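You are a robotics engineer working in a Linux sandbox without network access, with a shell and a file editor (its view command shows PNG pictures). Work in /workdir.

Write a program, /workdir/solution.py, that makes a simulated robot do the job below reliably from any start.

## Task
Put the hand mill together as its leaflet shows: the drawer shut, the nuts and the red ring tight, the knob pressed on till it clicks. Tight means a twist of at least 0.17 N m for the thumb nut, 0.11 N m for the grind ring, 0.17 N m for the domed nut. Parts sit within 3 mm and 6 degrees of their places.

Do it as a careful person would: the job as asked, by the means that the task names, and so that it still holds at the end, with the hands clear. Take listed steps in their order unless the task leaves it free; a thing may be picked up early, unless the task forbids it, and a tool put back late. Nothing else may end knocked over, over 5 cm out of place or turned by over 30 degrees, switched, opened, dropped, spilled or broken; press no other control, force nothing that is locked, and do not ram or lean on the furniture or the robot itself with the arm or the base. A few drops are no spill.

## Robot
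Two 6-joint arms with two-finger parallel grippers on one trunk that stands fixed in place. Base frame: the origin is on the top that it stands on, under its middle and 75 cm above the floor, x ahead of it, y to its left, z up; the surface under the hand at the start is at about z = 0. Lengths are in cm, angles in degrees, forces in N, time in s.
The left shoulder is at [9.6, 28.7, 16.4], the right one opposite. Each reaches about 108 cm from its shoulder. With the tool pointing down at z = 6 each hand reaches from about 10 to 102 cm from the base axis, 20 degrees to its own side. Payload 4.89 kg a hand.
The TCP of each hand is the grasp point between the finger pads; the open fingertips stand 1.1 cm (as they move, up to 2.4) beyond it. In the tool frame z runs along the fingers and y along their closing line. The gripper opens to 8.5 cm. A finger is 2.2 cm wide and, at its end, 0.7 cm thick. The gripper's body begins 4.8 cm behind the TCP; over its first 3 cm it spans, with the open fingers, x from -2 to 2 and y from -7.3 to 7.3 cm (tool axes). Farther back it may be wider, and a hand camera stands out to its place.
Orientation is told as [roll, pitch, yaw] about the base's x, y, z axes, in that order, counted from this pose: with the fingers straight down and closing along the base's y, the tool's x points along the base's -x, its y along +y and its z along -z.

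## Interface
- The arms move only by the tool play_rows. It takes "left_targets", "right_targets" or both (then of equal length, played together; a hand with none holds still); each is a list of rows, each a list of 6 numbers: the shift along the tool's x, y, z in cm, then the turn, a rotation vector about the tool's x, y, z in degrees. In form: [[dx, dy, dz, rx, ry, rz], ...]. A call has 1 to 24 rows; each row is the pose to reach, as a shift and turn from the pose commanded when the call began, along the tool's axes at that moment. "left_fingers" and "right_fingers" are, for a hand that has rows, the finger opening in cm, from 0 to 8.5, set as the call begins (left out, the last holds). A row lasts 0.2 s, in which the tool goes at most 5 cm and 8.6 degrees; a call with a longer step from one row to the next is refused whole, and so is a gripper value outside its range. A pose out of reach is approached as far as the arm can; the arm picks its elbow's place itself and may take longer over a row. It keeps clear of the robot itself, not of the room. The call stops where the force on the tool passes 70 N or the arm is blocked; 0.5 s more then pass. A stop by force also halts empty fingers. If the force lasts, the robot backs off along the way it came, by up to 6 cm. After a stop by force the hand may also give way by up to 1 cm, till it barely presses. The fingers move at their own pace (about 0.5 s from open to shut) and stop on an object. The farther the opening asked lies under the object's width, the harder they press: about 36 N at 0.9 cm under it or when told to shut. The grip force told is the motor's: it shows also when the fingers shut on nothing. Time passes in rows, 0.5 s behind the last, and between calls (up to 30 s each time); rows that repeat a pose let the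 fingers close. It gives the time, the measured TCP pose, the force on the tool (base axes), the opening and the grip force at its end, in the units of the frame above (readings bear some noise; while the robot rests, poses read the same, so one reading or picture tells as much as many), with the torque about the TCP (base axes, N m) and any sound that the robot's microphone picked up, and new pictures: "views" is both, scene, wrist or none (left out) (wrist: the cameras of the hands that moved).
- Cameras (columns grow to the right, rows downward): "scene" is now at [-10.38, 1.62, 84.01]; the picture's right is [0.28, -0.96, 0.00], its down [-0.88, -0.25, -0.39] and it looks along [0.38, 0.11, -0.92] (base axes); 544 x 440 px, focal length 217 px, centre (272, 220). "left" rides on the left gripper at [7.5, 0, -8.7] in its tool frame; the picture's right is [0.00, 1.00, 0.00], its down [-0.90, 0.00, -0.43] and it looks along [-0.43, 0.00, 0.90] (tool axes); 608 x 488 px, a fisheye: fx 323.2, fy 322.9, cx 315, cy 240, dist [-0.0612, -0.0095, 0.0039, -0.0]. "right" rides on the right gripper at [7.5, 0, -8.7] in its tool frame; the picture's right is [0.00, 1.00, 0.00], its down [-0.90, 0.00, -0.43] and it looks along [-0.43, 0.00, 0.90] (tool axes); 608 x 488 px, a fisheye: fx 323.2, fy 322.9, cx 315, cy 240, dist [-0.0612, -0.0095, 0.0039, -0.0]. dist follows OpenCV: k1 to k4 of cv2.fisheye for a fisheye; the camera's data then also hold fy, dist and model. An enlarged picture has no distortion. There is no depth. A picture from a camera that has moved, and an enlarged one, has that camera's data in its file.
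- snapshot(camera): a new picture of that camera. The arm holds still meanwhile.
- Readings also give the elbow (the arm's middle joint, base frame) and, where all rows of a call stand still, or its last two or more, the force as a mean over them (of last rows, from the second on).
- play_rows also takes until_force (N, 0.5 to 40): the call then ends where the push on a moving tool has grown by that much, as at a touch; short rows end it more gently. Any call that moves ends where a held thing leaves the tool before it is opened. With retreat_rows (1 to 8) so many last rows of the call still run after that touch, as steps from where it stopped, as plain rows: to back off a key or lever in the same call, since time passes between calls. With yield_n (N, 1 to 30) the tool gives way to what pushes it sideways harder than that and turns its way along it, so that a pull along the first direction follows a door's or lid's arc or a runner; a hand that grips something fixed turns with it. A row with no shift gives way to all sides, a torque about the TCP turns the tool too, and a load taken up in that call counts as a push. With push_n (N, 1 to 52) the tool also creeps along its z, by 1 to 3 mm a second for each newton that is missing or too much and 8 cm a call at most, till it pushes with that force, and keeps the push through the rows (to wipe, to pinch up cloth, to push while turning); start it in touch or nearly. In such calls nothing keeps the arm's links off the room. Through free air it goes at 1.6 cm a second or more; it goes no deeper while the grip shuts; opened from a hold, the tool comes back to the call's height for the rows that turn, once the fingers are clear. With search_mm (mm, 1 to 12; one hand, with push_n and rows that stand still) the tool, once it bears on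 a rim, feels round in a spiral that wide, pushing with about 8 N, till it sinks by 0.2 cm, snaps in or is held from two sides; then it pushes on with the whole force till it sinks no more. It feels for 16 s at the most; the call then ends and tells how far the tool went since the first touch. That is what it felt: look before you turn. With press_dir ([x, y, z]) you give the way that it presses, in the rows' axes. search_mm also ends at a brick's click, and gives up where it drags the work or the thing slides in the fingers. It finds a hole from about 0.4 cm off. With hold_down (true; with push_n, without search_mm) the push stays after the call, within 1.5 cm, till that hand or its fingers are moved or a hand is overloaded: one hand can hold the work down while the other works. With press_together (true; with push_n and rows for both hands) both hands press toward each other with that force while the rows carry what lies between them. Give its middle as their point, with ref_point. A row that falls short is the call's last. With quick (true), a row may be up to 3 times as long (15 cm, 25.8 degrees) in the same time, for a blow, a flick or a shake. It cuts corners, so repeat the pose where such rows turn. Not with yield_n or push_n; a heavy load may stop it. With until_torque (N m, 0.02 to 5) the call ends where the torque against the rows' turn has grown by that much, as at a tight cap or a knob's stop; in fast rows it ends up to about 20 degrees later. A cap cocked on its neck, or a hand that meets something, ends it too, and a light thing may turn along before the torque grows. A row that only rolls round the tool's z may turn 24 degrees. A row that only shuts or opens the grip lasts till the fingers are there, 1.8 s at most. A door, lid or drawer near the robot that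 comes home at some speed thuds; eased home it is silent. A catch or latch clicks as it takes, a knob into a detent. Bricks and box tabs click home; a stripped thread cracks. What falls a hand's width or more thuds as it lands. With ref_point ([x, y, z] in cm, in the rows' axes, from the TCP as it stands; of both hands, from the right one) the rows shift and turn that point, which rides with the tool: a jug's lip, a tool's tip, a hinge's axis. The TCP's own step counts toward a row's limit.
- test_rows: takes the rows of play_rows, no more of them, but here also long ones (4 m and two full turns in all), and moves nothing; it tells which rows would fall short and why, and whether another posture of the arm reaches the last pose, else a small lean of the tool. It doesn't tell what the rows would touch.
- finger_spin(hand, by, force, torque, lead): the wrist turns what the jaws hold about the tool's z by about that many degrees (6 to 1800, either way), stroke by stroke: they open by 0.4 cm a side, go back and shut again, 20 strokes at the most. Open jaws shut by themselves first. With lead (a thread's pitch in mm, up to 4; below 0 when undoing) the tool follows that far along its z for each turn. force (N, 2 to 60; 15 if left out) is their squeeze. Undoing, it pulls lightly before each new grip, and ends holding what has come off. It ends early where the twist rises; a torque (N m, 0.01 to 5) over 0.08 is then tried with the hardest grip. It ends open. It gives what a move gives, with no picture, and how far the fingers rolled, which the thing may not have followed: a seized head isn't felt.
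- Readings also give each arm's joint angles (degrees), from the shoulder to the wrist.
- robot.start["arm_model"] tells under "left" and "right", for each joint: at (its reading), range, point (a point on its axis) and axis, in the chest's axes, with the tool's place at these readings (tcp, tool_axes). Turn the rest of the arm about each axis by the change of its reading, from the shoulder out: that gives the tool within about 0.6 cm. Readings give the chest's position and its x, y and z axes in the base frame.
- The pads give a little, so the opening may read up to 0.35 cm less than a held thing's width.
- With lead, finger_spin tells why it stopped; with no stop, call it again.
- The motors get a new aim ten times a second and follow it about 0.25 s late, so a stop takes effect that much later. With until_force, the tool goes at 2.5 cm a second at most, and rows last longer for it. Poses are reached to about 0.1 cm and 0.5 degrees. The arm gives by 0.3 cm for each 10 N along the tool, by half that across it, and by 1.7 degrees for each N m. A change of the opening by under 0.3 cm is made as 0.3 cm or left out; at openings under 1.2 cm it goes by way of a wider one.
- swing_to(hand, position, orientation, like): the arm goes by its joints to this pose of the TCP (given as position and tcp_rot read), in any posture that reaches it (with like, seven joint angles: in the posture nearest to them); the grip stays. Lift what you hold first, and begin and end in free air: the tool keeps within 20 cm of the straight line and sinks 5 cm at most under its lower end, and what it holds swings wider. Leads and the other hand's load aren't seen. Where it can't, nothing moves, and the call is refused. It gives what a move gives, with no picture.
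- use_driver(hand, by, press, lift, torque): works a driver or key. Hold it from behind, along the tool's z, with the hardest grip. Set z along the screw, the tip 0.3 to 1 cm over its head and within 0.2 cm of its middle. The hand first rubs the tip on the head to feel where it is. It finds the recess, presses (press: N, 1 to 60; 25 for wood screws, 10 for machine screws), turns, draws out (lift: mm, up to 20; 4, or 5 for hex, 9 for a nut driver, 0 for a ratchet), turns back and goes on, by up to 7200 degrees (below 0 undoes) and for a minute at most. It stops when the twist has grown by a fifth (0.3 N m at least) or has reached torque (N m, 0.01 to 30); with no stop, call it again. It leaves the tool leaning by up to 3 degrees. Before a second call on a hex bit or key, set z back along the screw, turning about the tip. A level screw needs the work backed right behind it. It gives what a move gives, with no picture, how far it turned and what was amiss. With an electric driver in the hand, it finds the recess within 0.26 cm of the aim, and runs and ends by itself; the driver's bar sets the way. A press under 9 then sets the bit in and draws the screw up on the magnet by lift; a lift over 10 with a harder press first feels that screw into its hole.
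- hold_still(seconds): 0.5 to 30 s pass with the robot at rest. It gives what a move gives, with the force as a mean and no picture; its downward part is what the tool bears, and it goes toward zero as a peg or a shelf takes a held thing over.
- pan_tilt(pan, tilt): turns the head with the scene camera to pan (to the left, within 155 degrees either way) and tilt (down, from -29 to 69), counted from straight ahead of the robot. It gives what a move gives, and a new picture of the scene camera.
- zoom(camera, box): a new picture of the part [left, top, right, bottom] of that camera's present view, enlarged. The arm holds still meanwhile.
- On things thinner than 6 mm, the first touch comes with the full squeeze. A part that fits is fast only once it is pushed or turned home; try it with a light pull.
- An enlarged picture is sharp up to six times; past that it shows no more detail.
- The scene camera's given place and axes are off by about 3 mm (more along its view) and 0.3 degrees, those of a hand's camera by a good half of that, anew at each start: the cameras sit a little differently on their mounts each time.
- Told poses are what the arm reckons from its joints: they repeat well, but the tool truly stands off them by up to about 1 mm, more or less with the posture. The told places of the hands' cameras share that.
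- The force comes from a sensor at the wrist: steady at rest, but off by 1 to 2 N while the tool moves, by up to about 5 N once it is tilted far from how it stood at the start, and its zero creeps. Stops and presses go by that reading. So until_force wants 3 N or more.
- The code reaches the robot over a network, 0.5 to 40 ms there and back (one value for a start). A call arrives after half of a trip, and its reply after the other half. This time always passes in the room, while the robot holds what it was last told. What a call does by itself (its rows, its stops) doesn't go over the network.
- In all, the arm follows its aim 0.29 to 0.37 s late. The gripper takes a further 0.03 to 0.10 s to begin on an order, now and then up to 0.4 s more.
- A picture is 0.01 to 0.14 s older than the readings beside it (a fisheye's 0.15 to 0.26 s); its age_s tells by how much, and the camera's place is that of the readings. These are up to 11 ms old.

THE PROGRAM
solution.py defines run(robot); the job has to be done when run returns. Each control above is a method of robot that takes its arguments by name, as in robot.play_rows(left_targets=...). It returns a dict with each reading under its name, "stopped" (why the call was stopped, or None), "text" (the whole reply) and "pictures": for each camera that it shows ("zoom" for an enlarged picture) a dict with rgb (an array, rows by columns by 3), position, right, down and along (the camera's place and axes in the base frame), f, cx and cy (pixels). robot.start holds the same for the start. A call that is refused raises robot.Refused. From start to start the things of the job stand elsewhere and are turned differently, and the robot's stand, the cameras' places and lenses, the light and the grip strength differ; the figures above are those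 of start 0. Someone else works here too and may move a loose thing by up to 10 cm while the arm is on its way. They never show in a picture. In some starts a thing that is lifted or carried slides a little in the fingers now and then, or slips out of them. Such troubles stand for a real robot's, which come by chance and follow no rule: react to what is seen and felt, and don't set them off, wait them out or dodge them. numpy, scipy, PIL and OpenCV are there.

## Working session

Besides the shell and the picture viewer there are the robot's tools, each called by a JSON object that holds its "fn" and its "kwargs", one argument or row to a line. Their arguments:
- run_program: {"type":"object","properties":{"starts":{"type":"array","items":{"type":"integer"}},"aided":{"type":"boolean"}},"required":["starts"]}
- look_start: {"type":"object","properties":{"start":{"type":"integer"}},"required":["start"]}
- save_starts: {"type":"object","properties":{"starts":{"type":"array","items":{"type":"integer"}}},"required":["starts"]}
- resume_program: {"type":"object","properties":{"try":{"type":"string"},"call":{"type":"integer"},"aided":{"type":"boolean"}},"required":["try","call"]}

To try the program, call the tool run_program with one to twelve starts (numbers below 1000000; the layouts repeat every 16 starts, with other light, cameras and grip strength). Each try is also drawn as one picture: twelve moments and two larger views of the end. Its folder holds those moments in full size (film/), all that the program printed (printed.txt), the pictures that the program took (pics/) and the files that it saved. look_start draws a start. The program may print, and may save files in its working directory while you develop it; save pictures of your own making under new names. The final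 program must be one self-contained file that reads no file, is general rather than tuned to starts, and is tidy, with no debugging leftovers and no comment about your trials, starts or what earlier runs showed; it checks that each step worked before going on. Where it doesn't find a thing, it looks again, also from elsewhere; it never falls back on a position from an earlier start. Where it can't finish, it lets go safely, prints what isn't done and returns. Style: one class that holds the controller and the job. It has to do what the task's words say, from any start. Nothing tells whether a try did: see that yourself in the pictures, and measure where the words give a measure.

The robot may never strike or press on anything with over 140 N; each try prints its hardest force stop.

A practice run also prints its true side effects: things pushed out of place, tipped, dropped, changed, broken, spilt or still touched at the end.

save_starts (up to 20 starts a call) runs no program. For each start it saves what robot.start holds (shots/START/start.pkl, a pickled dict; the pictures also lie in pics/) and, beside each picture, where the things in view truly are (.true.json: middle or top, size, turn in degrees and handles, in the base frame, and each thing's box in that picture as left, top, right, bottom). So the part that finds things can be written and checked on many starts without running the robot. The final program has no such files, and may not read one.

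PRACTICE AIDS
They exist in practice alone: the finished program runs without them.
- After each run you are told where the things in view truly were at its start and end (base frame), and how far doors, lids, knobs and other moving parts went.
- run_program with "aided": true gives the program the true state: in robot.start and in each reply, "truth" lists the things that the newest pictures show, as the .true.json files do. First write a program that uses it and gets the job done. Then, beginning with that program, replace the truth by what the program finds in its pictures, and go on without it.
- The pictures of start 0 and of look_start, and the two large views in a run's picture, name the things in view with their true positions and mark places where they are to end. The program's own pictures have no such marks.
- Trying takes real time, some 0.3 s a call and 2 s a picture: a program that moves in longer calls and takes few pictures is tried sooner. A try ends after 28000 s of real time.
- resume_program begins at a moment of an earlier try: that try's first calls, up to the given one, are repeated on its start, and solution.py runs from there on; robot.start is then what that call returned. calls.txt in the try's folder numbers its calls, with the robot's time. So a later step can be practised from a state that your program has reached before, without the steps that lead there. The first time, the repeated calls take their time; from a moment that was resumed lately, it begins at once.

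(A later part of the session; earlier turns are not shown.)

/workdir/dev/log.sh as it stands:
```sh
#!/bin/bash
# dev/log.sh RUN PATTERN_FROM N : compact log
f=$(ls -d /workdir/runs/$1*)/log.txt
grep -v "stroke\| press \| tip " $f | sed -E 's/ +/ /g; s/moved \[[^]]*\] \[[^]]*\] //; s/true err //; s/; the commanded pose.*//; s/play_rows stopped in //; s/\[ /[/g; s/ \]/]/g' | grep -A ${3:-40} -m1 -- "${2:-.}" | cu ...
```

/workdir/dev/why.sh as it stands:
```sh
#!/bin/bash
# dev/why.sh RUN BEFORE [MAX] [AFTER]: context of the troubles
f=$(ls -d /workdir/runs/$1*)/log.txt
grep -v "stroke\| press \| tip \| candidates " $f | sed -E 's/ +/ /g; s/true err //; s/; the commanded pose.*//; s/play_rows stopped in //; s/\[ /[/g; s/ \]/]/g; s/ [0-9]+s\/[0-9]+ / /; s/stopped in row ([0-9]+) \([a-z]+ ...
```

{"fn": "run_program", "kwargs": {
  "starts": [128,129,130,131,132,133,134,135,140,141,142,143],
  "aided": true
}}

```text
start 128: the program ran to its end; ended at 1757 s after 788 calls; force stops 0; side effects: none; picture: runs/053_start128/film.png
truly, at the start (base frame, cm): mill case middle [32.0, 9.6, 6.9], turned -90.0 degrees; grounds drawer middle [14.9, 19.7, 1.9], turned 104.0 degrees; mill spindle middle [40.3, -19.5, 6.8], turned -90.0 degrees; cone burr middle [47.2, 18.5, 0.9], turned -140.0 degrees; ring burr middle [37.9, 22.3, 0.9], turned 6.0 degrees; bean hopper middle [17.6, 33.6, 2.1], turned 178.0 degrees; bearing bridge middle [30.9, 36.1, 0.9], turned 14.0 degrees; mill spring middle [33.9, -5.8, 2.0], turned 103.0 degrees; mill crank middle [46.4, -14.7, 1.1], turned 82.0 degrees; thumb nut middle [43.5, 3.4, 0.7], turned 156.0 degrees; grind ring middle [21.1, -12.1, 0.7], turned -67.0 degrees; domed nut middle [51.6, -1.8, 0.9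], turned 15.0 degrees; crank knob middle [28.8, -26.1, 1.5], turned 108.0 degrees; dispenser tap leaflet middle [64.2, -50.0, 13.3], turned -90.0 degrees; pizza box lid flap middle [38.5, 58.5, 0.2], turned to 0.0 degrees (shut 90.0, open 0.0); hand mill leaflet middle [64.2, 13.0, 13.3], turned -90.0 degrees
truly, at the end (base frame, cm): mill case middle [32.0, 9.7, 6.9], turned -96.0 degrees; grounds drawer middle [30.8, 9.9, 2.9], turned -96.0 degrees; mill spindle middle [32.0, 9.8, 11.8], turned -97.0 degrees; cone burr middle [32.0, 9.7, 7.5], turned 116.0 degrees; ring burr middle [32.0, 9.7, 7.5], turned -9.0 degrees; bean hopper middle [32.0, 9.6, 9.7], turned 153.0 degrees; bearing bridge middle [32.0, 9.8, 12.7], turned 84.0 degrees; mill spring middle [32.0, 9.8, 14.7], turned 117.0 degrees; spring collar middle [32.0, 9.8, 15.7], turned -115.0 degrees; mill crank middle [31.5, 6.1, 17.2], turned -97.0 degrees; thumb nut middle [32.6, 15.0, 13.3], turned 151.0 degrees; thumb nut middle [31.4, 4.5, 13.3], turned -20.0 degrees; grind ring middle [32.0, 9.8, 13.4], turned -41.0 degrees; domed nut middle [32.0, 9.7, 17.9], turned -29.0 degrees; crank knob middle [31.0, 2.2, 18.3], turned 98.0 degrees
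truly, parts that move: pizza box lid flap turns from 90 (shut) to 0 (open) degrees: 0 at the start, 0 to 0 on the way, 0 at the end
trying again: the bridge was missed
trying again: the left hand did not arrive: stopped in row 13 (left hand): the held thing left the tool; the c
trying again: the right hand did not arrive: stopped in row 10 (right hand): the held thing left the tool; the
The hand mill is put together.

start 129: the program ran to its end; ended at 1109 s after 462 calls; force stops 0; side effects: none; picture: runs/053_start129/film.png
truly, at the start (base frame, cm): mill case middle [32.4, 13.8, 6.9], turned -85.0 degrees; grounds drawer middle [21.6, 30.5, 1.9], turned 150.0 degrees; mill spindle middle [38.4, -15.1, 6.8], turned -89.0 degrees; cone burr middle [51.1, 17.5, 0.9], turned -118.0 degrees; ring burr middle [43.6, 27.3, 0.9], turned -126.0 degrees; bean hopper middle [27.8, 48.3, 2.1], turned 74.0 degrees; bearing bridge middle [50.7, 47.8, 0.9], turned 161.0 degrees; mill spring middle [32.8, -26.7, 0.6], turned -32.0 degrees; spring collar middle [37.1, -28.7, 0.4], turned -89.0 degrees; mill crank middle [48.9, -18.7, 1.1], turned -111.0 degrees; thumb nut middle [40.9, -1.6, 2.1], turned -121.0 degrees; thumb nut middle [27.7, -7.8, 2.1], turned 16.0 degrees; grind ring middle [22.1, -12.6, 0.7], turned -175.0 degrees; domed nut middle [49.6, 6.5, 0.9], turned 43.0 degrees; crank knob middle [41.9, -24.1, 1.5], turned -176.0 degrees; hand mill leaflet middle [64.2, 18.0, 13.3], turned -90.0 degrees
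truly, at the end (base frame, cm): mill case middle [38.0, 13.8, 6.9], turned -85.0 degrees; grounds drawer middle [36.8, 13.7, 2.9], turned -85.0 degrees; mill spindle middle [38.0, 13.8, 11.8], turned -60.0 degrees; cone burr middle [38.1, 13.8, 7.5], turned -23.0 degrees; ring burr middle [38.0, 13.8, 7.5], turned -128.0 degrees; bean hopper middle [38.0, 13.7, 9.7], turned 22.0 degrees; bearing bridge middle [51.0, 47.7, 0.9], turned 161.0 degrees; mill spring middle [32.8, -26.7, 0.6], turned -32.0 degrees; spring collar middle [37.1, -28.7, 0.4], turned -89.0 degrees; mill crank middle [48.9, -18.7, 1.1], turned -111.0 degrees; thumb nut middle [40.9, -1.6, 2.1], turned -121.0 degrees; thumb nut middle [27.7, -7.8, 2.1], turned 16.0 degrees; grind ring middle [22.1, -12.6, 0.7], turned -175.0 degrees; domed nut middle [49.6, 6.5, 0.9], turned 43.0 degrees; crank knob middle [41.9, -24.1, 1.5], turned -176.0 degrees; dispenser tap leaflet middle [64.2, -45.0, 13.3], turned -90.0 degrees
truly, parts that move: pizza box lid flap turns from 90 (shut) to 0 (open) degrees: 0 at the start, 0 to 0 on the way, 0 at the end
trying again: the cone is not where it was
trying again: the left hand has no clear way
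trying again: the left hand has no clear way
trying again: the left hand has no clear way
trying again: the left hand has no clear way
trying again: the left hand has no clear way
trying again: the left hand has no clear way
trying again: the left hand has no clear way
Stopped because the left hand has no clear way. Not done: put the bridge in; screw the first nut tight; screw

start 130: the program ran to its end; ended at 1667 s after 715 calls; force stops 0; side effects: none; picture: runs/053_start130/film.png
truly, at the start (base frame, cm): mill case middle [26.7, 14.5, 6.9], turned 97.0 degrees; grounds drawer middle [42.7, 14.1, 1.9], turned 103.0 degrees; mill spindle middle [42.8, -14.8, 6.8], turned -93.0 degrees; cone burr middle [40.3, 31.6, 0.9], turned 156.0 degrees; ring burr middle [39.5, 42.2, 0.9], turned -154.0 degrees; bean hopper middle [22.4, 48.8, 2.1], turned 51.0 degrees; bearing bridge middle [32.0, 33.2, 0.9], turned -89.0 degrees; mill spring middle [21.6, -2.0, 0.6], turned 30.0 degrees; spring collar middle [23.9, -23.0, 0.4], turned -23.0 degrees; mill crank middle [38.1, -24.8, 1.1], turned 45.0 degrees; thumb nut middle [50.9, -3.1, 0.7], turned -159.0 degrees; thumb nut middle [45.4, -21.0, 0.7], turned 7.0 degrees; grind ring middle [21.1, 26.7, 0.7], turned -76.0 degrees; domed nut middle [19.1, 2.4, 0.9], turned 80.0 degrees; crank knob middle [36.8, -3.2, 2.9], turned 59.0 degrees; pizza box lid flap middle [38.5, 63.5, 0.2], turned to 0.0 degrees (shut 90.0, open 0.0)
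truly, at the end (base frame, cm): mill case middle [26.5, 14.5, 6.9], turned 93.0 degrees; grounds drawer middle [27.8, 14.5, 2.9], turned 94.0 degrees; mill spindle middle [26.5, 14.5, 11.8], turned 3.0 degrees; cone burr middle [26.5, 14.5, 7.5], turned -82.0 degrees; ring burr middle [26.5, 14.5, 7.5], turned -144.0 degrees; bean hopper middle [26.6, 14.5, 9.7], turned -8.0 degrees; bearing bridge middle [26.4, 14.4, 12.7], turned -87.0 degrees; mill spring middle [26.5, 14.4, 14.7], turned 47.0 degrees; spring collar middle [26.5, 14.4, 15.7], turned 18.0 degrees; mill crank middle [26.2, 18.2, 17.2], turned 93.0 degrees; thumb nut middle [26.1, 19.8, 13.3], turned -137.0 degrees; thumb nut middle [26.8, 9.2, 13.3], turned 52.0 degrees; grind ring middle [26.4, 14.4, 13.4], turned -59.0 degrees; domed nut middle [26.4, 14.5, 17.9], turned 123.0 degrees; crank knob middle [26.0, 22.0, 18.3], turned 130.0 degrees; dispenser tap leaflet middle [64.2, -45.0, 13.3], turned -90.0 degrees
truly, parts that move: pizza box lid flap turns from 90 (shut) to 0 (open) degrees: 0 at the start, 0 to 0 on the way, 0 at the end; pizza box right lid wing turns from 90 (shut) to 0 (open) degrees: 0 at the start, 0 to 0 on the way, 0 at the end
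trying again: the drawer was missed
The hand mill is put together.

start 131: the program ran to its end; ended at 1566 s after 706 calls; force stops 0; side effects: none; picture: runs/053_start131/film.png
truly, at the start (base frame, cm): mill case middle [39.4, 17.4, 6.9], turned 149.0 degrees; grounds drawer middle [18.6, 25.0, 1.9], turned 123.0 degrees; mill spindle middle [37.3, -23.8, 6.8], turned -92.0 degrees; cone burr middle [20.7, 7.8, 0.9], turned 108.0 degrees; ring burr middle [36.9, 42.8, 0.9], turned -115.0 degrees; bean hopper middle [27.6, 43.2, 2.1], turned -159.0 degrees; bearing bridge middle [49.2, 40.4, 0.9], turned 93.0 degrees; mill spring middle [21.5, 15.3, 0.6], turned 159.0 degrees; spring collar middle [21.4, -11.4, 0.4], turned 167.0 degrees; mill crank middle [48.8, -4.8, 1.1], turned 48.0 degrees; thumb nut middle [25.8, -27.6, 0.7], turned -168.0 degrees; thumb nut middle [22.8, -0.9, 0.7], turned 7.0 degrees; grind ring middle [32.2, -10.4, 2.1], turned -176.0 degrees; domed nut middle [39.8, -18.6, 2.3], turned -167.0 degrees; crank knob middle [30.1, 4.6, 1.5], turned -160.0 degrees; hand mill leaflet middle [64.1, 19.9, 13.3], turned -89.0 degrees
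truly, at the end (base frame, cm): mill case middle [39.7, 17.2, 6.9], turned 138.0 degrees; grounds drawer middle [40.4, 18.2, 2.9], turned 138.0 degrees; mill spindle middle [39.7, 17.2, 11.8], turned -41.0 degrees; cone burr middle [39.7, 17.2, 7.5], turned -158.0 degrees; ring burr middle [39.6, 17.3, 7.5], turned -63.0 degrees; bean hopper middle [39.6, 17.3, 9.7], turned -169.0 degrees; bearing bridge middle [39.8, 17.2, 12.7], turned -42.0 degrees; mill spring middle [39.8, 17.2, 14.7], turned 135.0 degrees; spring collar middle [39.7, 17.2, 15.7], turned 142.0 degrees; mill crank middle [36.9, 19.7, 17.2], turned 139.0 degrees; thumb nut middle [35.7, 20.7, 13.3], turned -134.0 degrees; thumb nut middle [43.6, 13.7, 13.3], turned -37.0 degrees; grind ring middle [39.8, 17.2, 13.4], turned -172.0 degrees; domed nut middle [39.7, 17.3, 17.9], turned 147.0 degrees; crank knob middle [34.0, 22.3, 18.3], turned 178.0 degrees
truly, parts that move: pizza box lid flap turns from 90 (shut) to 0 (open) degrees: 0 at the start, 0 to 0 on the way, 0 at the end
trying again: the cone was missed
trying again: the right hand did not arrive: None
trying again: the right hand has no place to see the mill from
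trying again: the right hand has no place to see the mill from
trying again: the right hand has no place to see the mill from
trying again: the right hand has no place to see the mill from
trying again: the right hand has no place to see the mill from
trying again: the right hand has no place to see the mill from
trying again: the right hand has no place to see the mill from
Stopped because the right hand has no place to see the mill from. Not done: see that the drawer is shut.

start 132: the program ran to its end; ended at 1613 s after 707 calls; force stops 0; side effects: none; picture: runs/053_start132/film.png
truly, at the start (base frame, cm): mill case middle [44.3, 16.2, 6.9], turned -72.0 degrees; grounds drawer middle [23.8, 20.6, 1.9], turned 132.0 degrees; mill spindle middle [40.3, -14.5, 6.8], turned -90.0 degrees; cone burr middle [31.4, 5.8, 0.9], turned 167.0 degrees; ring burr middle [41.1, 29.0, 0.9], turned 159.0 degrees; bean hopper middle [30.5, 34.8, 2.1], turned 6.0 degrees; bearing bridge middle [41.2, 48.6, 0.9], turned -99.0 degrees; mill spring middle [50.1, 3.3, 0.6], turned -138.0 degrees; spring collar middle [22.2, -12.5, 0.4], turned 97.0 degrees; mill crank middle [45.9, -21.8, 1.1], turned -145.0 degrees; thumb nut middle [23.8, 5.0, 0.7], turned 103.0 degrees; thumb nut middle [46.3, -9.9, 0.7], turned 38.0 degrees; grind ring middle [19.6, -1.5, 0.7], turned -110.0 degrees; domed nut middle [38.5, 0.6, 2.3], turned -47.0 degrees; crank knob middle [23.2, -0.8, 1.3], turned 160.0 degrees; hand mill leaflet middle [63.8, 17.5, 13.3], turned -91.0 degrees
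truly, at the end (base frame, cm): mill case middle [44.5, 16.4, 6.9], turned -73.0 degrees; grounds drawer middle [43.3, 16.0, 2.9], turned -73.0 degrees; mill spindle middle [44.5, 16.4, 11.8], turned 17.0 degrees; cone burr middle [44.4, 16.4, 7.5], turned -53.0 degrees; ring burr middle [44.5, 16.4, 7.5], turned 153.0 degrees; bean hopper middle [44.5, 16.4, 9.7], turned -15.0 degrees; bearing bridge middle [44.5, 16.4, 12.7], turned 107.0 degrees; mill spring middle [44.5, 16.4, 14.7], turned -135.0 degrees; spring collar middle [44.5, 16.4, 15.7], turned 146.0 degrees; mill crank middle [45.6, 12.9, 17.2], turned -72.0 degrees; thumb nut middle [46.1, 11.3, 13.3], turned 110.0 degrees; thumb nut middle [42.9, 21.4, 13.3], turned 39.0 degrees; grind ring middle [44.5, 16.4, 13.4], turned -91.0 degrees; domed nut middle [44.5, 16.4, 17.9], turned 15.0 degrees; crank knob middle [46.8, 9.2, 18.3], turned -92.0 degrees; dispenser tap leaflet middle [64.2, -45.0, 13.3], turned -90.0 degrees
truly, parts that move: pizza box lid flap turns from 90 (shut) to 0 (open) degrees: 0 at the start, 0 to 0 on the way, 0 at the end
trying again: the bridge has slipped
The hand mill is put together.

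start 133: the program ran to its end; ended at 711 s after 212 calls; force stops 0; side effects: none; picture: runs/053_start133/film.png
truly, at the start (base frame, cm): mill case middle [35.2, 12.7, 6.9], turned 23.0 degrees; grounds drawer middle [6.9, 21.2, 1.9], turned -166.0 degrees; mill spindle middle [40.3, -19.5, 6.8], turned -90.0 degrees; cone burr middle [32.1, 28.5, 0.9], turned -162.0 degrees; ring burr middle [48.8, 17.1, 0.9], turned 29.0 degrees; bean hopper middle [42.6, 43.1, 2.1], turned 85.0 degrees; bearing bridge middle [41.7, 32.0, 0.9], turned 162.0 degrees; mill spring middle [14.6, 6.5, 0.6], turned -156.0 degrees; spring collar middle [46.7, -2.8, 0.4], turned -52.0 degrees; mill crank middle [36.5, -29.3, 1.1], turned 175.0 degrees; thumb nut middle [21.3, 11.4, 0.7], turned 6.0 degrees; thumb nut middle [37.3, -9.1, 2.1], turned -175.0 degrees; grind ring middle [48.5, 2.5, 0.7], turned 177.0 degrees; domed nut middle [33.4, -24.6, 0.9], turned -23.0 degrees; crank knob middle [47.9, -10.3, 1.5], turned 123.0 degrees; hand mill leaflet middle [64.2, 13.0, 13.3], turned -90.0 degrees
truly, at the end (base frame, cm): mill case middle [30.6, 11.7, 6.9], turned 25.0 degrees; grounds drawer middle [6.9, 21.2, 1.9], turned -166.0 degrees; mill spindle middle [40.3, -19.5, 6.8], turned -90.0 degrees; cone burr middle [32.1, 28.5, 0.9], turned -162.0 degrees; ring burr middle [48.8, 17.1, 0.9], turned 29.0 degrees; bean hopper middle [42.6, 43.1, 2.1], turned 85.0 degrees; bearing bridge middle [41.7, 32.0, 0.9], turned 162.0 degrees; mill spring middle [14.6, 6.5, 0.6], turned -156.0 degrees; spring collar middle [46.7, -2.8, 0.4], turned -52.0 degrees; mill crank middle [36.5, -29.3, 1.1], turned 175.0 degrees; thumb nut middle [21.3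, 11.4, 0.7], turned 6.0 degrees; thumb nut middle [37.3, -9.1, 2.1], turned -175.0 degrees; grind ring middle [48.5, 2.5, 0.7], turned 177.0 degrees; domed nut middle [33.4, -24.6, 0.9], turned -23.0 degrees; crank knob middle [47.9, -10.3, 1.5], turned 123.0 degrees
truly, parts that move: pizza box lid flap turns from 90 (shut) to 0 (open) degrees: 0 at the start, 0 to 0 on the way, 0 at the end
trying again: the right hand did not arrive: stopped in row 5 (right hand): the held thing left the tool; the
trying again: the case is not where it was
trying again: the case is not where it was
trying again: the case is not where it was
trying again: the case is not where it was
trying again: the case is not where it was
trying again: the case is not where it was
Stopped because the case is not where it was. Not done: make room; put the drawer in; shut the drawer; put the

start 134: the program ran to its end; ended at 1481 s after 654 calls; force stops 0; side effects: none; picture: runs/053_start134/film.png
truly, at the start (base frame, cm): mill case middle [35.0, 10.2, 6.9], turned -78.0 degrees; grounds drawer middle [26.9, 25.4, 1.9], turned 101.0 degrees; mill spindle middle [41.7, -19.2, 6.8], turned -91.0 degrees; cone burr middle [18.9, -2.9, 0.9], turned 145.0 degrees; ring burr middle [38.9, 25.1, 0.9], turned 79.0 degrees; bean hopper middle [24.1, 40.3, 2.1], turned 92.0 degrees; bearing bridge middle [46.2, 39.7, 0.9], turned -178.0 degrees; mill spring middle [20.3, 14.7, 0.6], turned 95.0 degrees; spring collar middle [51.5, -25.7, 0.4], turned -162.0 degrees; mill crank middle [48.6, 4.0, 1.1], turned -100.0 degrees; thumb nut middle [28.4, -21.5, 2.1], turned 102.0 degrees; thumb nut middle [23.7, -4.2, 0.7], turned -27.0 degrees; grind ring middle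 [50.7, -6.6, 0.7], turned 57.0 degrees; domed nut middle [41.1, -11.5, 2.3], turned 58.0 degrees; crank knob middle [22.1, -12.2, 1.5], turned 101.0 degrees; hand mill leaflet middle [64.2, 13.0, 13.3], turned -90.0 degrees
truly, at the end (base frame, cm): mill case middle [35.2, 10.2, 6.9], turned -82.0 degrees; grounds drawer middle [34.0, 10.1, 2.9], turned -82.0 degrees; mill spindle middle [35.2, 10.2, 11.8], turned -82.0 degrees; cone burr middle [35.2, 10.2, 7.5], turned 88.0 degrees; ring burr middle [35.2, 10.2, 7.5], turned 101.0 degrees; bean hopper middle [35.2, 10.1, 9.7], turned 59.0 degrees; bearing bridge middle [35.2, 10.3, 12.7], turned 98.0 degrees; mill spring middle [35.2, 10.3, 14.7], turned 88.0 degrees; spring collar middle [35.2, 10.2, 15.7], turned -122.0 degrees; mill crank middle [35.7, 6.6, 17.2], turned -82.0 degrees; thumb nut middle [36.0, 5.0, 13.3], turned 111.0 degrees; thumb nut middle [34.4, 15.5, 13.3], turned -41.0 degrees; grind ring middle [35.2, 10.3, 13.4], turned 65.0 degrees; domed nut middle [35.2, 10.2, 17.9], turned 43.0 degrees; crank knob middle [36.3, 2.7, 18.3], turned 89.0 degrees
truly, parts that move: pizza box lid flap turns from 90 (shut) to 0 (open) degrees: 0 at the start, 0 to 0 on the way, 0 at the end
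trying again: the burr was missed
The hand mill is put together.

start 135: the program ran to its end; ended at 1694 s after 726 calls; force stops 0; side effects: none; picture: runs/053_start135/film.png
truly, at the start (base frame, cm): mill case middle [26.9, 24.4, 6.9], turned 122.0 degrees; grounds drawer middle [44.4, 23.6, 1.9], turned -113.0 degrees; mill spindle middle [40.3, -19.5, 6.8], turned -90.0 degrees; cone burr middle [49.9, -15.4, 0.9], turned 40.0 degrees; ring burr middle [48.9, -1.5, 0.9], turned 115.0 degrees; bean hopper middle [33.7, 41.6, 2.1], turned 101.0 degrees; bearing bridge middle [49.3, 44.2, 0.9], turned 113.0 degrees; spring collar middle [48.6, -21.9, 0.4], turned -164.0 degrees; mill crank middle [20.0, -6.7, 1.1], turned -16.0 degrees; thumb nut middle [30.9, 0.4, 0.7], turned 103.0 degrees; thumb nut middle [42.9, 14.3, 0.7], turned 12.0 degrees; grind ring middle [33.5, 9.2, 0.7], turned 1.0 degrees; domed nut middle [20.1, 6.7, 0.9], turned -148.0 degrees; crank knob middle [29.4, -25.3, 1.5], turned 73.0 degrees; hand mill leaflet middle [64.2, 13.0, 13.3], turned -90.0 degrees; pizza box left lid wing middle [49.2, 69.4, 0.2], turned to 0.0 degrees (shut 90.0, open 0.0)
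truly, at the end (base frame, cm): mill case middle [26.1, 23.9, 6.9], turned 120.0 degrees; grounds drawer middle [27.1, 24.6, 2.9], turned 120.0 degrees; mill spindle middle [26.2, 23.9, 11.8], turned 118.0 degrees; cone burr middle [26.1, 24.0, 7.5], turned 137.0 degrees; ring burr middle [26.1, 24.0, 7.5], turned 48.0 degrees; bean hopper middle [26.1, 24.0, 9.7], turned 58.0 degrees; bearing bridge middle [26.2, 23.9, 12.7], turned -60.0 degrees; mill spring middle [26.2, 23.9, 14.7], turned -126.0 degrees; spring collar middle [26.2, 23.9, 15.7], turned -110.0 degrees; mill crank middle [24.3, 27.1, 17.3], turned 119.0 degrees; thumb nut middle [28.8, 19.4, 13.3], turned 35.0 degrees; thumb nut middle [23.4, 28.5, 13.3], turned 13.0 degrees; grind ring middle [26.2, 23.9, 13.4], turned -29.0 degrees; domed nut middle [26.1, 23.9, 17.9], turned 27.0 degrees; crank knob middle [22.5, 30.5, 18.4], turned -98.0 degrees
truly, parts that move: pizza box left lid wing turns from 90 (shut) to 0 (open) degrees: 0 at the start, 0 to 0 on the way, 0 at the end; pizza box lid flap turns from 90 (shut) to 0 (open) degrees: 0 at the start, 0 to 0 on the way, 0 at the end
trying again: the drawer does not shut
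The hand mill is put together.

start 140: the program ran to its end; ended at 1735 s after 770 calls; force stops 0; side effects: none; picture: runs/053_start140/film.png
truly, at the start (base frame, cm): mill case middle [21.1, 30.3, 6.9], turned 144.0 degrees; grounds drawer middle [26.0, 51.2, 1.9], turned 108.0 degrees; mill spindle middle [40.3, 0.5, 6.8], turned -90.0 degrees; cone burr middle [48.0, 41.1, 0.9], turned 31.0 degrees; ring burr middle [46.6, 53.1, 0.9], turned -75.0 degrees; bean hopper middle [11.1, 61.5, 2.1], turned -113.0 degrees; bearing bridge middle [39.9, 61.2, 0.9], turned 174.0 degrees; mill spring middle [38.9, 25.6, 0.6], turned -156.0 degrees; spring collar middle [41.9, 39.8, 0.4], turned -175.0 degrees; mill crank middle [47.7, 21.9, 1.1], turned -71.0 degrees; thumb nut middle [32.0, 14.6, 2.1], turned 31.0 degrees; thumb nut middle [21.0, 1.3, 0.7], turned -41.0 degrees; grind ring middle [45.4, -3.8, 0.7], turned -21.0 degrees; domed nut middle [31.7, -3.3, 1.1], turned 169.0 degrees; crank knob middle [24.9, -4.2, 1.5], turned -83.0 degrees; mill parts board middle [34.8, 8.5, 1.1], turned -90.0 degrees
truly, at the end (base frame, cm): mill case middle [33.0, 27.8, 6.9], turned 167.0 degrees; grounds drawer middle [33.3, 29.0, 2.9], turned 167.0 degrees; mill spindle middle [33.0, 27.8, 11.8], turned -102.0 degrees; cone burr middle [33.0, 27.8, 7.5], turned -102.0 degrees; ring burr middle [33.0, 27.8, 7.5], turned -137.0 degrees; bean hopper middle [32.9, 27.8, 9.7], turned -150.0 degrees; bearing bridge middle [33.1, 27.8, 12.7], turned 167.0 degrees; mill spring middle [33.0, 27.8, 14.7], turned -117.0 degrees; spring collar middle [33.1, 27.8, 15.7], turned 154.0 degrees; mill crank middle [29.4, 28.6, 17.3], turned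 168.0 degrees; thumb nut middle [38.2, 26.6, 13.3], turned 38.0 degrees; thumb nut middle [27.9, 29.0, 13.3], turned -107.0 degrees; grind ring middle [33.1, 27.8, 13.4], turned 86.0 degrees; domed nut middle [33.0, 27.8, 17.9], turned 166.0 degrees; crank knob middle [25.7, 29.4, 18.4], turned -101.0 degrees; hand mill leaflet middle [64.1, 33.9, 13.3], turned -90.0 degrees
truly, parts that move: pizza box lid flap turns from 90 (shut) to 0 (open) degrees: 0 at the start, 0 to 0 on the way, 0 at the end
trying again: the second nut did not come up
trying again: the left hand did not arrive: stopped in row 5 (left hand): the held thing left the tool; the co
The hand mill is put together.

start 141: the program ran to its end; ended at 1619 s after 745 calls; force stops 0; side effects: none; picture: runs/053_start141/film.png
truly, at the start (base frame, cm): mill case middle [36.7, 10.9, 6.9], turned 178.0 degrees; grounds drawer middle [16.2, 28.5, 1.9], turned 48.0 degrees; mill spindle middle [45.5, -20.9, 6.8], turned -79.0 degrees; cone burr middle [38.3, 26.3, 0.9], turned -123.0 degrees; ring burr middle [23.7, 40.6, 0.9], turned 49.0 degrees; bean hopper middle [15.0, 7.8, 2.1], turned -65.0 degrees; bearing bridge middle [37.8, 35.3, 0.9], turned 131.0 degrees; mill spring middle [47.9, 21.3, 0.6], turned 56.0 degrees; spring collar middle [21.4, -23.8, 0.4], turned 9.0 degrees; mill crank middle [18.6, -4.4, 1.1], turned -34.0 degrees; thumb nut middle [38.4, -29.4, 0.7], turned -99.0 degrees; thumb nut middle [47.9, 2.7, 0.7], turned 177.0 degrees; grind ring middle [50.2, 27.3, 0.7], turned 77.0 degrees; domed nut middle [35.0, -20.8, 2.3], turned -21.0 degrees; crank knob middle [19.0, -17.5, 1.5], turned -89.0 degrees; pizza box lid flap middle [38.5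, 58.5, 0.2], turned to 0.0 degrees (shut 90.0, open 0.0)
truly, at the end (base frame, cm): mill case middle [37.1, 10.4, 6.9], turned 173.0 degrees; grounds drawer middle [37.2, 11.7, 2.9], turned 173.0 degrees; mill spindle middle [37.1, 10.5, 11.8], turned -95.0 degrees; cone burr middle [37.1, 10.5, 7.5], turned -163.0 degrees; ring burr middle [37.0, 10.5, 7.5], turned -22.0 degrees; bean hopper middle [37.1, 10.5, 9.7], turned -37.0 degrees; bearing bridge middle [37.1, 10.5, 12.7], turned -7.0 degrees; mill spring middle [37.1, 10.5, 14.7], turned 40.0 degrees; spring collar middle [37.1, 10.5, 15.7], turned 70.0 degrees; mill crank middle [33.4, 11.0, 17.2], turned 173.0 degrees; thumb nut middle [31.8, 11.1, 13.3], turned -70.0 degrees; thumb nut middle [42.3, 9.8, 13.3], turned 170.0 degrees; grind ring middle [37.1, 10.5, 13.4], turned 63.0 degrees; domed nut middle [37.1, 10.5, 17.9], turned -24.0 degrees; crank knob middle [29.6, 11.4, 18.4], turned -96.0 degrees
truly, parts that move: pizza box lid flap turns from 90 (shut) to 0 (open) degrees: 0 at the start, 0 to 0 on the way, 0 at the end
The hand mill is put together.

start 142: the program ran to its end; ended at 1743 s after 745 calls; force stops 0; side effects: none; picture: runs/053_start142/film.png
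truly, at the start (base frame, cm): mill case middle [38.6, 22.3, 6.9], turned -174.0 degrees; grounds drawer middle [21.9, 17.6, 1.9], turned -56.0 degrees; mill spindle middle [40.3, -14.5, 6.8], turned -90.0 degrees; cone burr middle [39.6, -5.9, 2.3], turned 29.0 degrees; ring burr middle [24.1, 36.1, 0.9], turned 147.0 degrees; bean hopper middle [26.5, 45.1, 2.1], turned 175.0 degrees; bearing bridge middle [50.6, 49.9, 0.9], turned 64.0 degrees; mill spring middle [53.9, -11.6, 0.6], turned -70.0 degrees; spring collar middle [48.4, 4.1, 0.4], turned 132.0 degrees; mill crank middle [24.9, -16.1, 1.1], turned 111.0 degrees; thumb nut middle [41.8, 5.7, 1.1], turned 0.0 degrees; thumb nut middle [32.3, -19.8, 0.7], turned -60.0 degrees; grind ring middle [19.9, -4.2, 0.7], turned -19.0 degrees; domed nut middle [21.9, -6.7, 0.9], turned 142.0 degrees; crank knob middle [45.4, -20.8, 1.5], turned -40.0 degrees; pizza box lid flap middle [38.5, 63.5, 0.2], turned to 0.0 degrees (shut 90.0, open 0.0)
truly, at the end (base frame, cm): mill case middle [38.1, 21.8, 6.9], turned -179.0 degrees; grounds drawer middle [38.1, 23.1, 2.9], turned -179.0 degrees; mill spindle middle [38.1, 21.8, 11.8], turned -88.0 degrees; cone burr middle [38.1, 21.8, 7.5], turned 56.0 degrees; ring burr middle [38.1, 21.8, 7.5], turned 91.0 degrees; bean hopper middle [38.1, 21.9, 9.7], turned 159.0 degrees; bearing bridge middle [38.2, 21.9, 12.7], turned 1.0 degrees; mill spring middle [38.1, 21.8, 14.7], turned -30.0 degrees; spring collar middle [38.1, 21.9, 15.7], turned 155.0 degrees; mill crank middle [34.4, 21.8, 17.2], turned -179.0 degrees; thumb nut middle [43.4, 21.9, 13.3], turned -50.0 degrees; thumb nut middle [32.8, 21.8, 13.3], turned 36.0 degrees; grind ring middle [38.2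, 21.9, 13.4], turned -58.0 degrees; domed nut middle [38.1, 21.9, 17.9], turned -175.0 degrees; crank knob middle [30.5, 21.7, 18.3], turned 17.0 degrees; dispenser tap leaflet middle [64.2, -45.0, 13.3], turned -90.0 degrees
truly, parts that move: pizza box lid flap turns from 90 (shut) to 0 (open) degrees: 0 at the start, 0 to 0 on the way, 0 at the end
trying again: the cone was missed
The hand mill is put together.

start 143: the program ran to its end; ended at 1564 s after 672 calls; force stops 0; side effects: none; picture: runs/053_start143/film.png
truly, at the start (base frame, cm): mill case middle [36.8, 10.1, 6.9], turned 138.0 degrees; grounds drawer middle [23.2, 32.2, 1.9], turned 26.0 degrees; mill spindle middle [38.7, -21.1, 6.8], turned -90.0 degrees; cone burr middle [50.2, -7.1, 0.9], turned -29.0 degrees; ring burr middle [22.1, 44.6, 0.9], turned -66.0 degrees; bean hopper middle [21.0, 5.1, 2.1], turned -63.0 degrees; bearing bridge middle [57.7, 38.5, 0.9], turned -178.0 degrees; mill spring middle [26.3, -22.9, 2.0], turned -135.0 degrees; spring collar middle [51.2, -18.9, 0.4], turned 88.0 degrees; mill crank middle [21.2, -14.0, 1.1], turned -55.0 degrees; thumb nut middle [46.0, -1.9, 0.7], turned -15.0 degrees; thumb nut middle [49.1, 12.4, 0.7], turned -109.0 degrees; grind ring middle [22.6, -5.4, 0.7], turned 31.0 degrees; domed nut middle [37.1, -15.0, 2.3], turned 127.0 degrees; crank knob middle [32.8, -23.2, 2.9], turned 70.0 degrees; hand mill leaflet middle [64.2, 13.0, 13.3], turned -90.0 degrees
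truly, at the end (base frame, cm): mill case middle [36.3, 9.9, 6.9], turned 138.0 degrees; grounds drawer middle [37.2, 10.8, 2.9], turned 138.0 degrees; mill spindle middle [36.3, 9.9, 11.8], turned -42.0 degrees; cone burr middle [36.3, 9.9, 7.5], turned -36.0 degrees; ring burr middle [36.3, 9.9, 7.5], turned -12.0 degrees; bean hopper middle [36.4, 9.9, 9.7], turned -60.0 degrees; bearing bridge middle [36.3, 9.9, 12.7], turned 138.0 degrees; mill spring middle [36.2, 9.9, 14.7], turned -71.0 degrees; spring collar middle [36.3, 9.9, 15.7], turned 124.0 degrees; mill crank middle [33.5, 12.4, 17.2], turned 138.0 degrees; thumb nut middle [32.4, 13.5, 13.3], turned -12.0 degrees; thumb nut middle [40.2, 6.4, 13.3], turned -151.0 degrees; grind ring middle [36.3, 9.9, 13.4], turned 71.0 degrees; domed nut middle [36.3, 10.0, 17.9], turned -10.0 degrees; crank knob middle [30.6, 15.0, 18.3], turned 48.0 degrees
truly, parts that move: pizza box lid flap turns from 90 (shut) to 0 (open) degrees: 0 at the start, 0 to 0 on the way, 0 at the end; pizza box right lid wing turns from 90 (shut) to 0 (open) degrees: 0 at the start, 0 to 0 on the way, 0 at the end
trying again: the second nut was missed
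The hand mill is put together.
```

```bash
cd /workdir && dev/log.sh 053_start129 "STEP 9" 30; echo ------; dev/log.sh 053_start131 "STEP 18" 22; echo -----; dev/log.sh 053_start133 "STEP 2" 48
```

```text
#275 675s/1035 STEP 9 put the bridge in
#275 675s/1035 plan bridge left lean 0 cost 1.1 [50.75 47.78 2.63 y160.4 t180.0] [38.00 13.74 14.45 y95.0 t180.0]
#277 681s/1038 last look bridge [50.72 47.77 -0.04 y160.6 t0.0] share 0.86 | [-0.02 0.03 0.04] yaw 161 tilt 0
#282 687s/1042 in hand bridge [50.69 47.78 2.66 y-19.5 t0.2] share 0.86 | [0.01 0.03 0.04] yaw 161 tilt 0
trying again: the left hand has no clear way
#289 699s/1053 lowered bridge 0.02 [50.84, 47.74, 2.62] [0.1, -0.3, -19.2] F [-0.5, -0.6, 0.8] T [0.13, -0.08, -0.01] o 2.4 28.0
#299 717s/1065 candidates bridge [50.82 47.74 -0.01 y-19.4 t0.0] 0.71 [44.17 50.02 -0.00 y-18.4 t0.0] 0.15
#299 717s/1095 tumbled bridge [50.83 47.78 -0.09 y160.5 t0.4] 1.0193556353380229 | [-0.02 0.03 0.09] yaw 161 tilt 0
#304 743s/1105 judge bridge 2 l [50.82 47.76 0.03 y160.5 t0.0] score 1.22 lead 0.74 colour 0.58 | [-0.02 0.04 -0.03] yaw 161 tilt 0
#304 743s/1105 plan bridge left lean 0 cost 1.1 [50.83 47.76 2.70 y160.5 t180.0] [38.00 13.74 14.45 y95.0 t180.0]
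#306 749s/1108 last look bridge [50.75 47.74 0.03 y160.5 t0.1] share 0.86 | [0.04 0.06 -0.03] yaw 161 tilt 0
#311 756s/1113 in hand bridge [50.75 47.70 2.70 y-19.5 t0.2] share 0.88 | [-0.05 -0. 0.] yaw 161 tilt 0
trying again: the left hand has no clear way
#318 770s/1125 lowered bridge -0.04 [50.85, 47.74, 2.69] [-0.2, 0.0, -19.6] F [-0.6, -0.1, 0.8] T [0.04, -0.03, 0.0] o 2.4 27.8
#328 789s/1137 candidates bridge [50.80 47.73 -0.00 y-19.6 t0.0] 0.72 [44.31 50.02 -0.00 y-19.2 t0.0] 0.16
#328 789s/1151 tumbled bridge [50.80 47.74 0.04 y160.4 t0.1] 1.4893747094167114 | [-0. -0.03 -0.04] yaw 161 tilt 0
#333 812s/1161 judge bridge 2 l [50.83 47.73 0.00 y160.5 t0.0] score 1.13 lead 0.40 colour 0.62 | [-0.03 -0.03 -0.] yaw 161 tilt 0
#333 812s/1161 plan bridge left lean 0 cost 1.1 [50.83 47.73 2.67 y160.5 t180.0] [38.00 13.74 14.45 y-85.0 t180.0]
#336 822s/1165 last look bridge [50.77 47.72 -0.00 y160.4 t0.0] share 0.86 | [0.03 -0.02 0.] yaw 161 tilt 0
#341 828s/1169 in hand bridge [50.75 47.63 2.67 y-19.6 t0.1] share 0.87 | [-0.05 0.07 0.03] yaw 161 tilt 0
trying again: the left hand has no clear way
#348 841s/1181 lowered bridge -0.02 [50.84, 47.75, 2.66] [0.0, 0.0, -19.7] F [-0.4, -0.4, 0.6] T [0.06, -0.01, 0.01] o 2.4 27.8
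#357 859s/1192 candidates bridge [50.83 47.75 -0.00 y160.4 t0.0] 0.70 [44.22 50.15 -0.00 y-20.1 t0.0] 0.16
#357 859s/1210 tumbled bridge [50.83 47.74 -0.02 y-19.5 t0.6] 1.007556281122237 | [-0.04 0.05 0.02] yaw 161 tilt 0
#361 881s/1219 judge bridge 2 l [50.86 47.77 -0.04 y160.4 t0.0] score 1.16 lead 0.63 colour 0.59 | [-0.06 0.03 0.04] yaw 161 tilt 0
#361 881s/1219 plan bridge left lean 0 cost 1.1 [50.86 47.77 2.63 y160.4 t180.0] [38.00 13.74 14.45 y95.0 t180.0]
#363 887s/1222 last look bridge [50.80 47.77 -0.04 y160.4 t0.0] share 0.86 | [-0. 0.03 0.04] yaw 161 tilt 0
#368 894s/1226 in hand bridge [50.79 47.76 1.47 y160.2 t0.2] share 0.86 | [0.01 0.05 0.03] yaw 160 tilt 0
trying again: the left hand has no clear way
#375 905s/1234 lowered bridge 0.03 [50.81, 47.79, 2.65] [0.1, 0.2, -19.4] F [-0.9, -0.4, 0.8] T [0.06, 0.0, 0.02] o 2.4 27.3
#385 924s/1245 candidates bridge [50.81 47.79 -0.00 y-19.3 t0.0] 0.64
------
#684 1526s/1715 STEP 18 set the crank along the bridge
#690 1540s/1723 STEP 19 see that the drawer is shut
trying again: the right hand has no place to see the mill from
trying again: the right hand has no place to see the mill from
trying again: the right hand has no place to see the mill from
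trying again: the right hand has no place to see the mill from
trying again: the right hand has no place to see the mill from
trying again: the right hand has no place to see the mill from
trying again: the right hand has no place to see the mill from
Stopped because the right hand has no place to see the mill from. Not done: see that the drawer is shut.
#706 1566s/1732 END
-----
#133 386s/472 STEP 2 make room
#133 386s/752 spot [31.91 16.94 0.00 y53.5 t0.0] [('case', True)] []
#133 386s/752 shift case right 0 [30.18 10.49 11.42 y-66.5 t180.0] [28.75 12.68 11.41 y-36.5 t180.0]
#135 420s/763 last look case [35.09 12.61 0.04 y23.4 t0.0] share 0.72 | [0.11 0.08 0.] yaw 23 tilt 0
#140 427s/768 in hand case [35.08 12.51 2.67 y23.7 t0.9] share 0.30 | [-0.15 0.19 -2.43] yaw 23 tilt 2
 STOP 141 row 5 (right hand): the held thing left the tool
trying again: the right hand did not arrive: stopped in row 5 (right hand): the held thing left the tool
#150 444s/789 candidates case [30.54 11.13 -0.00 y-68.8 t0.0] 0.24
#150 444s/940 spot [36.41 10.94 0.00 y171.2 t0.0] [('case', True)] []
#150 444s/940 shift case left 0 [25.60 9.21 11.41 y111.2 t180.0] [41.65 10.12 11.41 y-98.8 t180.0]
#152 478s/951 last look case [30.51 11.26 -0.00 y21.0 t0.0] share 0.18 | [0.09 0.44 0.04] yaw 25 tilt 0
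trying again: the case is not where it was
#160 487s/960 candidates case [30.54 10.84 0.00 y-75.0 t0.0] 0.20
#160 487s/1057 spot [34.91 10.94 0.00 y165.0 t0.0] [('case', True)] []
#160 487s/1057 shift case left 0 [25.43 9.47 11.41 y105.0 t180.0] [40.03 9.57 11.41 y-105.0 t180.0]
#162 521s/1065 last look case [30.60 10.91 -0.00 y14.9 t0.0] share 0.12 | [0. 0.79 0.04] yaw 25 tilt 0
trying again: the case is not where it was
#170 530s/1072 candidates case [30.54 11.07 0.00 y-72.9 t0.0] 0.22
#170 530s/1134 spot [36.41 10.94 0.00 y167.1 t0.0] [('case', True)] []
#170 530s/1134 shift case right 0 [25.48 9.51 11.81 y107.1 t180.0] [41.58 9.75 11.81 y-102.9 t180.0]
#172 564s/1145 last look case [30.56 11.06 -0.00 y17.1 t0.0] share 0.17 | [0.04 0.64 0.04] yaw 25 tilt 0
trying again: the case is not where it was
#180 574s/1152 candidates case [30.43 11.29 -0.00 y-66.9 t0.0] 0.26
#180 574s/1207 spot [31.91 16.94 0.00 y53.1 t0.0] [('case', True)] []
#180 574s/1207 shift case left 0 [25.56 9.21 11.80 y113.1 t180.0] [28.73 12.70 11.81 y143.1 t180.0]
#182 608s/1215 last look case [30.45 11.45 -0.00 y23.0 t0.0] share 0.23 | [0.15 0.24 0.04] yaw 25 tilt 0
trying again: the case is not where it was
#190 618s/1222 candidates case [30.88 10.58 0.00 y-71.5 t0.0] 0.21 [36.35 20.01 -0.00 y118.2 t0.0] 0.05
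#190 618s/1273 spot [36.41 10.94 0.00 y168.5 t0.0] [('case', True)] []
#190 618s/1273 shift case right 0 [25.85 8.90 12.26 y108.5 t180.0] [41.60 9.88 12.26 y-101.5 t180.0]
#192 651s/1282 last look case [30.79 10.71 0.00 y19.0 t0.0] share 0.11 | [-0.19 0.99 0.04] yaw 25 tilt 0
trying again: the case is not where it was
#200 661s/1288 candidates case [30.75 11.04 0.00 y-75.3 t0.0] 0.21
#200 661s/1330 spot [36.41 12.44 0.00 y-60.3 t0.0] [('case', True)] []
#200 661s/1330 shift case right 0 [35.88 12.38 11.41 y-75.3 t180.0] [39.03 7.83 11.41 y-150.3 t180.0]
#203 698s/1340 last look case [30.72 11.05 -0.00 y15.4 t0.0] share 0.18 | [-0.12 0.65 0.04] yaw 25 tilt 0
trying again: the case is not where it was
#212 711s/1346 candidates case [30.80 10.64 0.00 y-80.2 t0.0] 0.19
#212 711s/1346 END
```

```bash
cd /workdir && cat dev/off.py dev/stuck.py | head -70; ls runs/053_start129 | tr '\n' ' '; ls runs/053_start129/dbg | grep -n "bridge" | head -8; dev/why.sh 053_start131 6 2 3
```

```text
"""offline access to the program's code"""
import glob,sys; sys.path.insert(0,'/workdir/dev')
exec("".join(open(f).read() for f in sorted(glob.glob('/workdir/src/[0-8]*.py')))+open('/workdir/dev/tail.py').read())
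from sheet import sheet
def blank(cls=None):
    b=object.__new__(cls or Dev); b.things={}; b.load=dict.fromkeys(HANDS); b.walls=np.zeros((0,3)); b.mount={c:np.eye(4) for c in (*HANDS,'scene')}; b.now={"time_s":0}; b.failures=0; b.random=np.random.default_rng(0); return b
b=blank()
def drawn(view,items,gain=1.25,r=18):
    im=(255*np.clip(view.rgb/255*gain,0,1)**.8).astype(np.uint8)
    for form,pose in items:
        for u,v in project(view,b.outline(form,pose,view)[0])-.5: cv2.circle(im,(int(u*16),int(v*16)),r,(0,255,0),-1,cv2.LINE_AA,4)
    return im
exec(open('/workdir/dev/off.py').read())
from mock import Mock
import time
for run in ('052_start116','052_start123'):
    f=sorted(glob.glob(f'/workdir/runs/{run}/dbg/*judge*.pkl'),key=lambda f:int(f.split('/')[-1].split('_')[0]))[-1]
    D=pickle.load(open(f,'rb')); v=D['views'][-1]; hand=v.camera; tool=v.tool; before=D['views'][0].tool
    if '116' in run:
        d=json.load(open(f'/workdir/runs/{run}/pics/1302_zoom.json')); before=tool
        tool=frame(d['position'],Rotation.from_matrix(np.column_stack([d['right'],d['down'],d['along']])).as_matrix())@inverse(HAND_CAMERA)
    m=Mock(globals(),int(run[-3:])); b=Dev(m); b.restore(f'{run}/state_7.pkl'); 
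    b.things={n:new_thing(n,p) for n,p in D['things'].items()}
    m.put(hand,tool); m.put(OTHER[hand],b.parked(OTHER[hand])[0]); b.now=m.reply(); b.aim={h:b.tool(h) for h in HANDS}
    b.stops[hand]=[b.parked(hand)[0],before]; print(joints_for(hand,[tool,before]))
    t=time.time(); b.park(hand); print(run,b.is_parked(hand),len(m.log),round(time.time()-t,1))
calls.txt dbg film film.png log.txt pics printed.txt solution.py state_0.pkl state_1.pkl state_2.pkl state_3.pkl state_4.pkl state_5.pkl state_6.pkl state_7.pkl state_8.pkl state_9.pkl 42:042_74_judge_bridge.jpg
43:043_74_judge_bridge.jpg
44:044_judge_bridge.pkl
170:170_277_last_look_bridge.jpg
171:171_last_look_bridge.pkl
172:172_282_in_hand_bridge.jpg
173:173_in_hand_bridge.pkl
174:174_round_bridge.pkl
#177 lowered spindle -0.03 [39.38, 17.33, 15.97] [0.1, 0.0, 43.6] F [-0.4, -0.2, 0.6] T [0.04, -0.03, 0.03] o 1.0 35.9
#183 mill case [39.34 17.31 0.06 y148.7 t0.0] share 0.74 moved [0.03 0.01 0.03] [-0.02 0.01 -0.05] | [-0.04 -0.11 -0.02] yaw 149 tilt 0
#183 sits spindle [39.39 17.31 5.36 y148.7 t0.0] share 0.67 moved [0.05 0. -0.1] [0.05 -0.01 0.] | [-0.09 -0.1 0.04] yaw -60 tilt 0
#183 STEP 6 put the cone in
#183 plan cone left lean 30 cost 1.525 [20.82 7.17 2.79 y106.0 t150.0] [39.71 17.92 9.95 y-121.3 t150.0]
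#186 last look cone [20.64 7.85 -0.00 y91.0 t0.0] share 0.68 moved [0.02 -0.02 0.] [-0. -0. 0.] | [0.06 -0.05 0.] yaw 108 tilt 0
trying again: the cone was missed
#209 judge cone 2 l [20.57 9.47 -0.00 y-157.5 t0.0] score 0.95 lead 0.73 colour 0.24 | [0.03 -0.07 0.] yaw 79 tilt 0
#209 plan cone left lean 30 cost 1.525 [21.14 9.03 2.80 y142.5 t150.0] [39.71 17.92 9.95 y-121.3 t150.0]
#211 last look cone [20.57 9.47 0.00 y-157.5 t0.0] share 0.70 moved [0. -0. 0.] [-0. -0. 0.] | [0.03 -0.07 -0.] yaw 79 tilt 0
--
#590 in hand dome [39.69 -18.58 7.87 y-33.8 t0.2] share 0.75 moved [-0.02 -0. 0.] [0. -0. 0.] | [0.11 -0.02 0.08] yaw -167 tilt 1
#592 mill case [39.58 17.23 -0.01 y138.7 t0.0] share 0.89 moved [-0.12 -0.04 -0.02] [-0. -0. 0.18] | [0.12 -0.03 0.05] yaw 139 tilt 0
#593 in hand dome [46.42 11.22 23.26 y-41.2 t0.3] share 0.73 moved [0. -0. 0.] [0. 0.01 -0.] | [0.08 -0.02 -0.01] yaw -175 tilt 1
#597 lowered dome -0.01 [39.67, 17.24, 20.28] [0.0, -0.1, -41.3] F [0.6, -0.3, 0.5] T [0.08, 0.0, -0.04] o 2.33 36.4
#600 crank crank [39.64 17.25 16.24 y-179.1 t0.0] share 0.39 moved [0.02 -0.03 0.] [-0.04 -0.02 -2.81] | [0.01 -0.19 -0.64] yaw -176 tilt 10
 NOTE 602 right hand out of reach, approached as far as the arm can: row 15 (row 15: the arm would meet the robot's body; short by 3.8 cm and 2.0 degrees)
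trying again: the right hand did not arrive: None
#607 mill case [39.60 17.25 -0.03 y138.7 t0.0] share 0.80 moved [0.01 0.01 -0.02] [0. 0. 0.02] | [0.1 -0.05 0.07] yaw 139 tilt 0
#608 crank crank [39.65 17.25 16.22 y-178.3 t0.1] share 0.49 moved [-0.01 -0.01 0.01] [-0.02 -0.05 0.74] | [0. -0.14 -0.62] yaw -176 tilt 10
 STOP 644 row 15 (left hand): the torque grew by the amount asked
```

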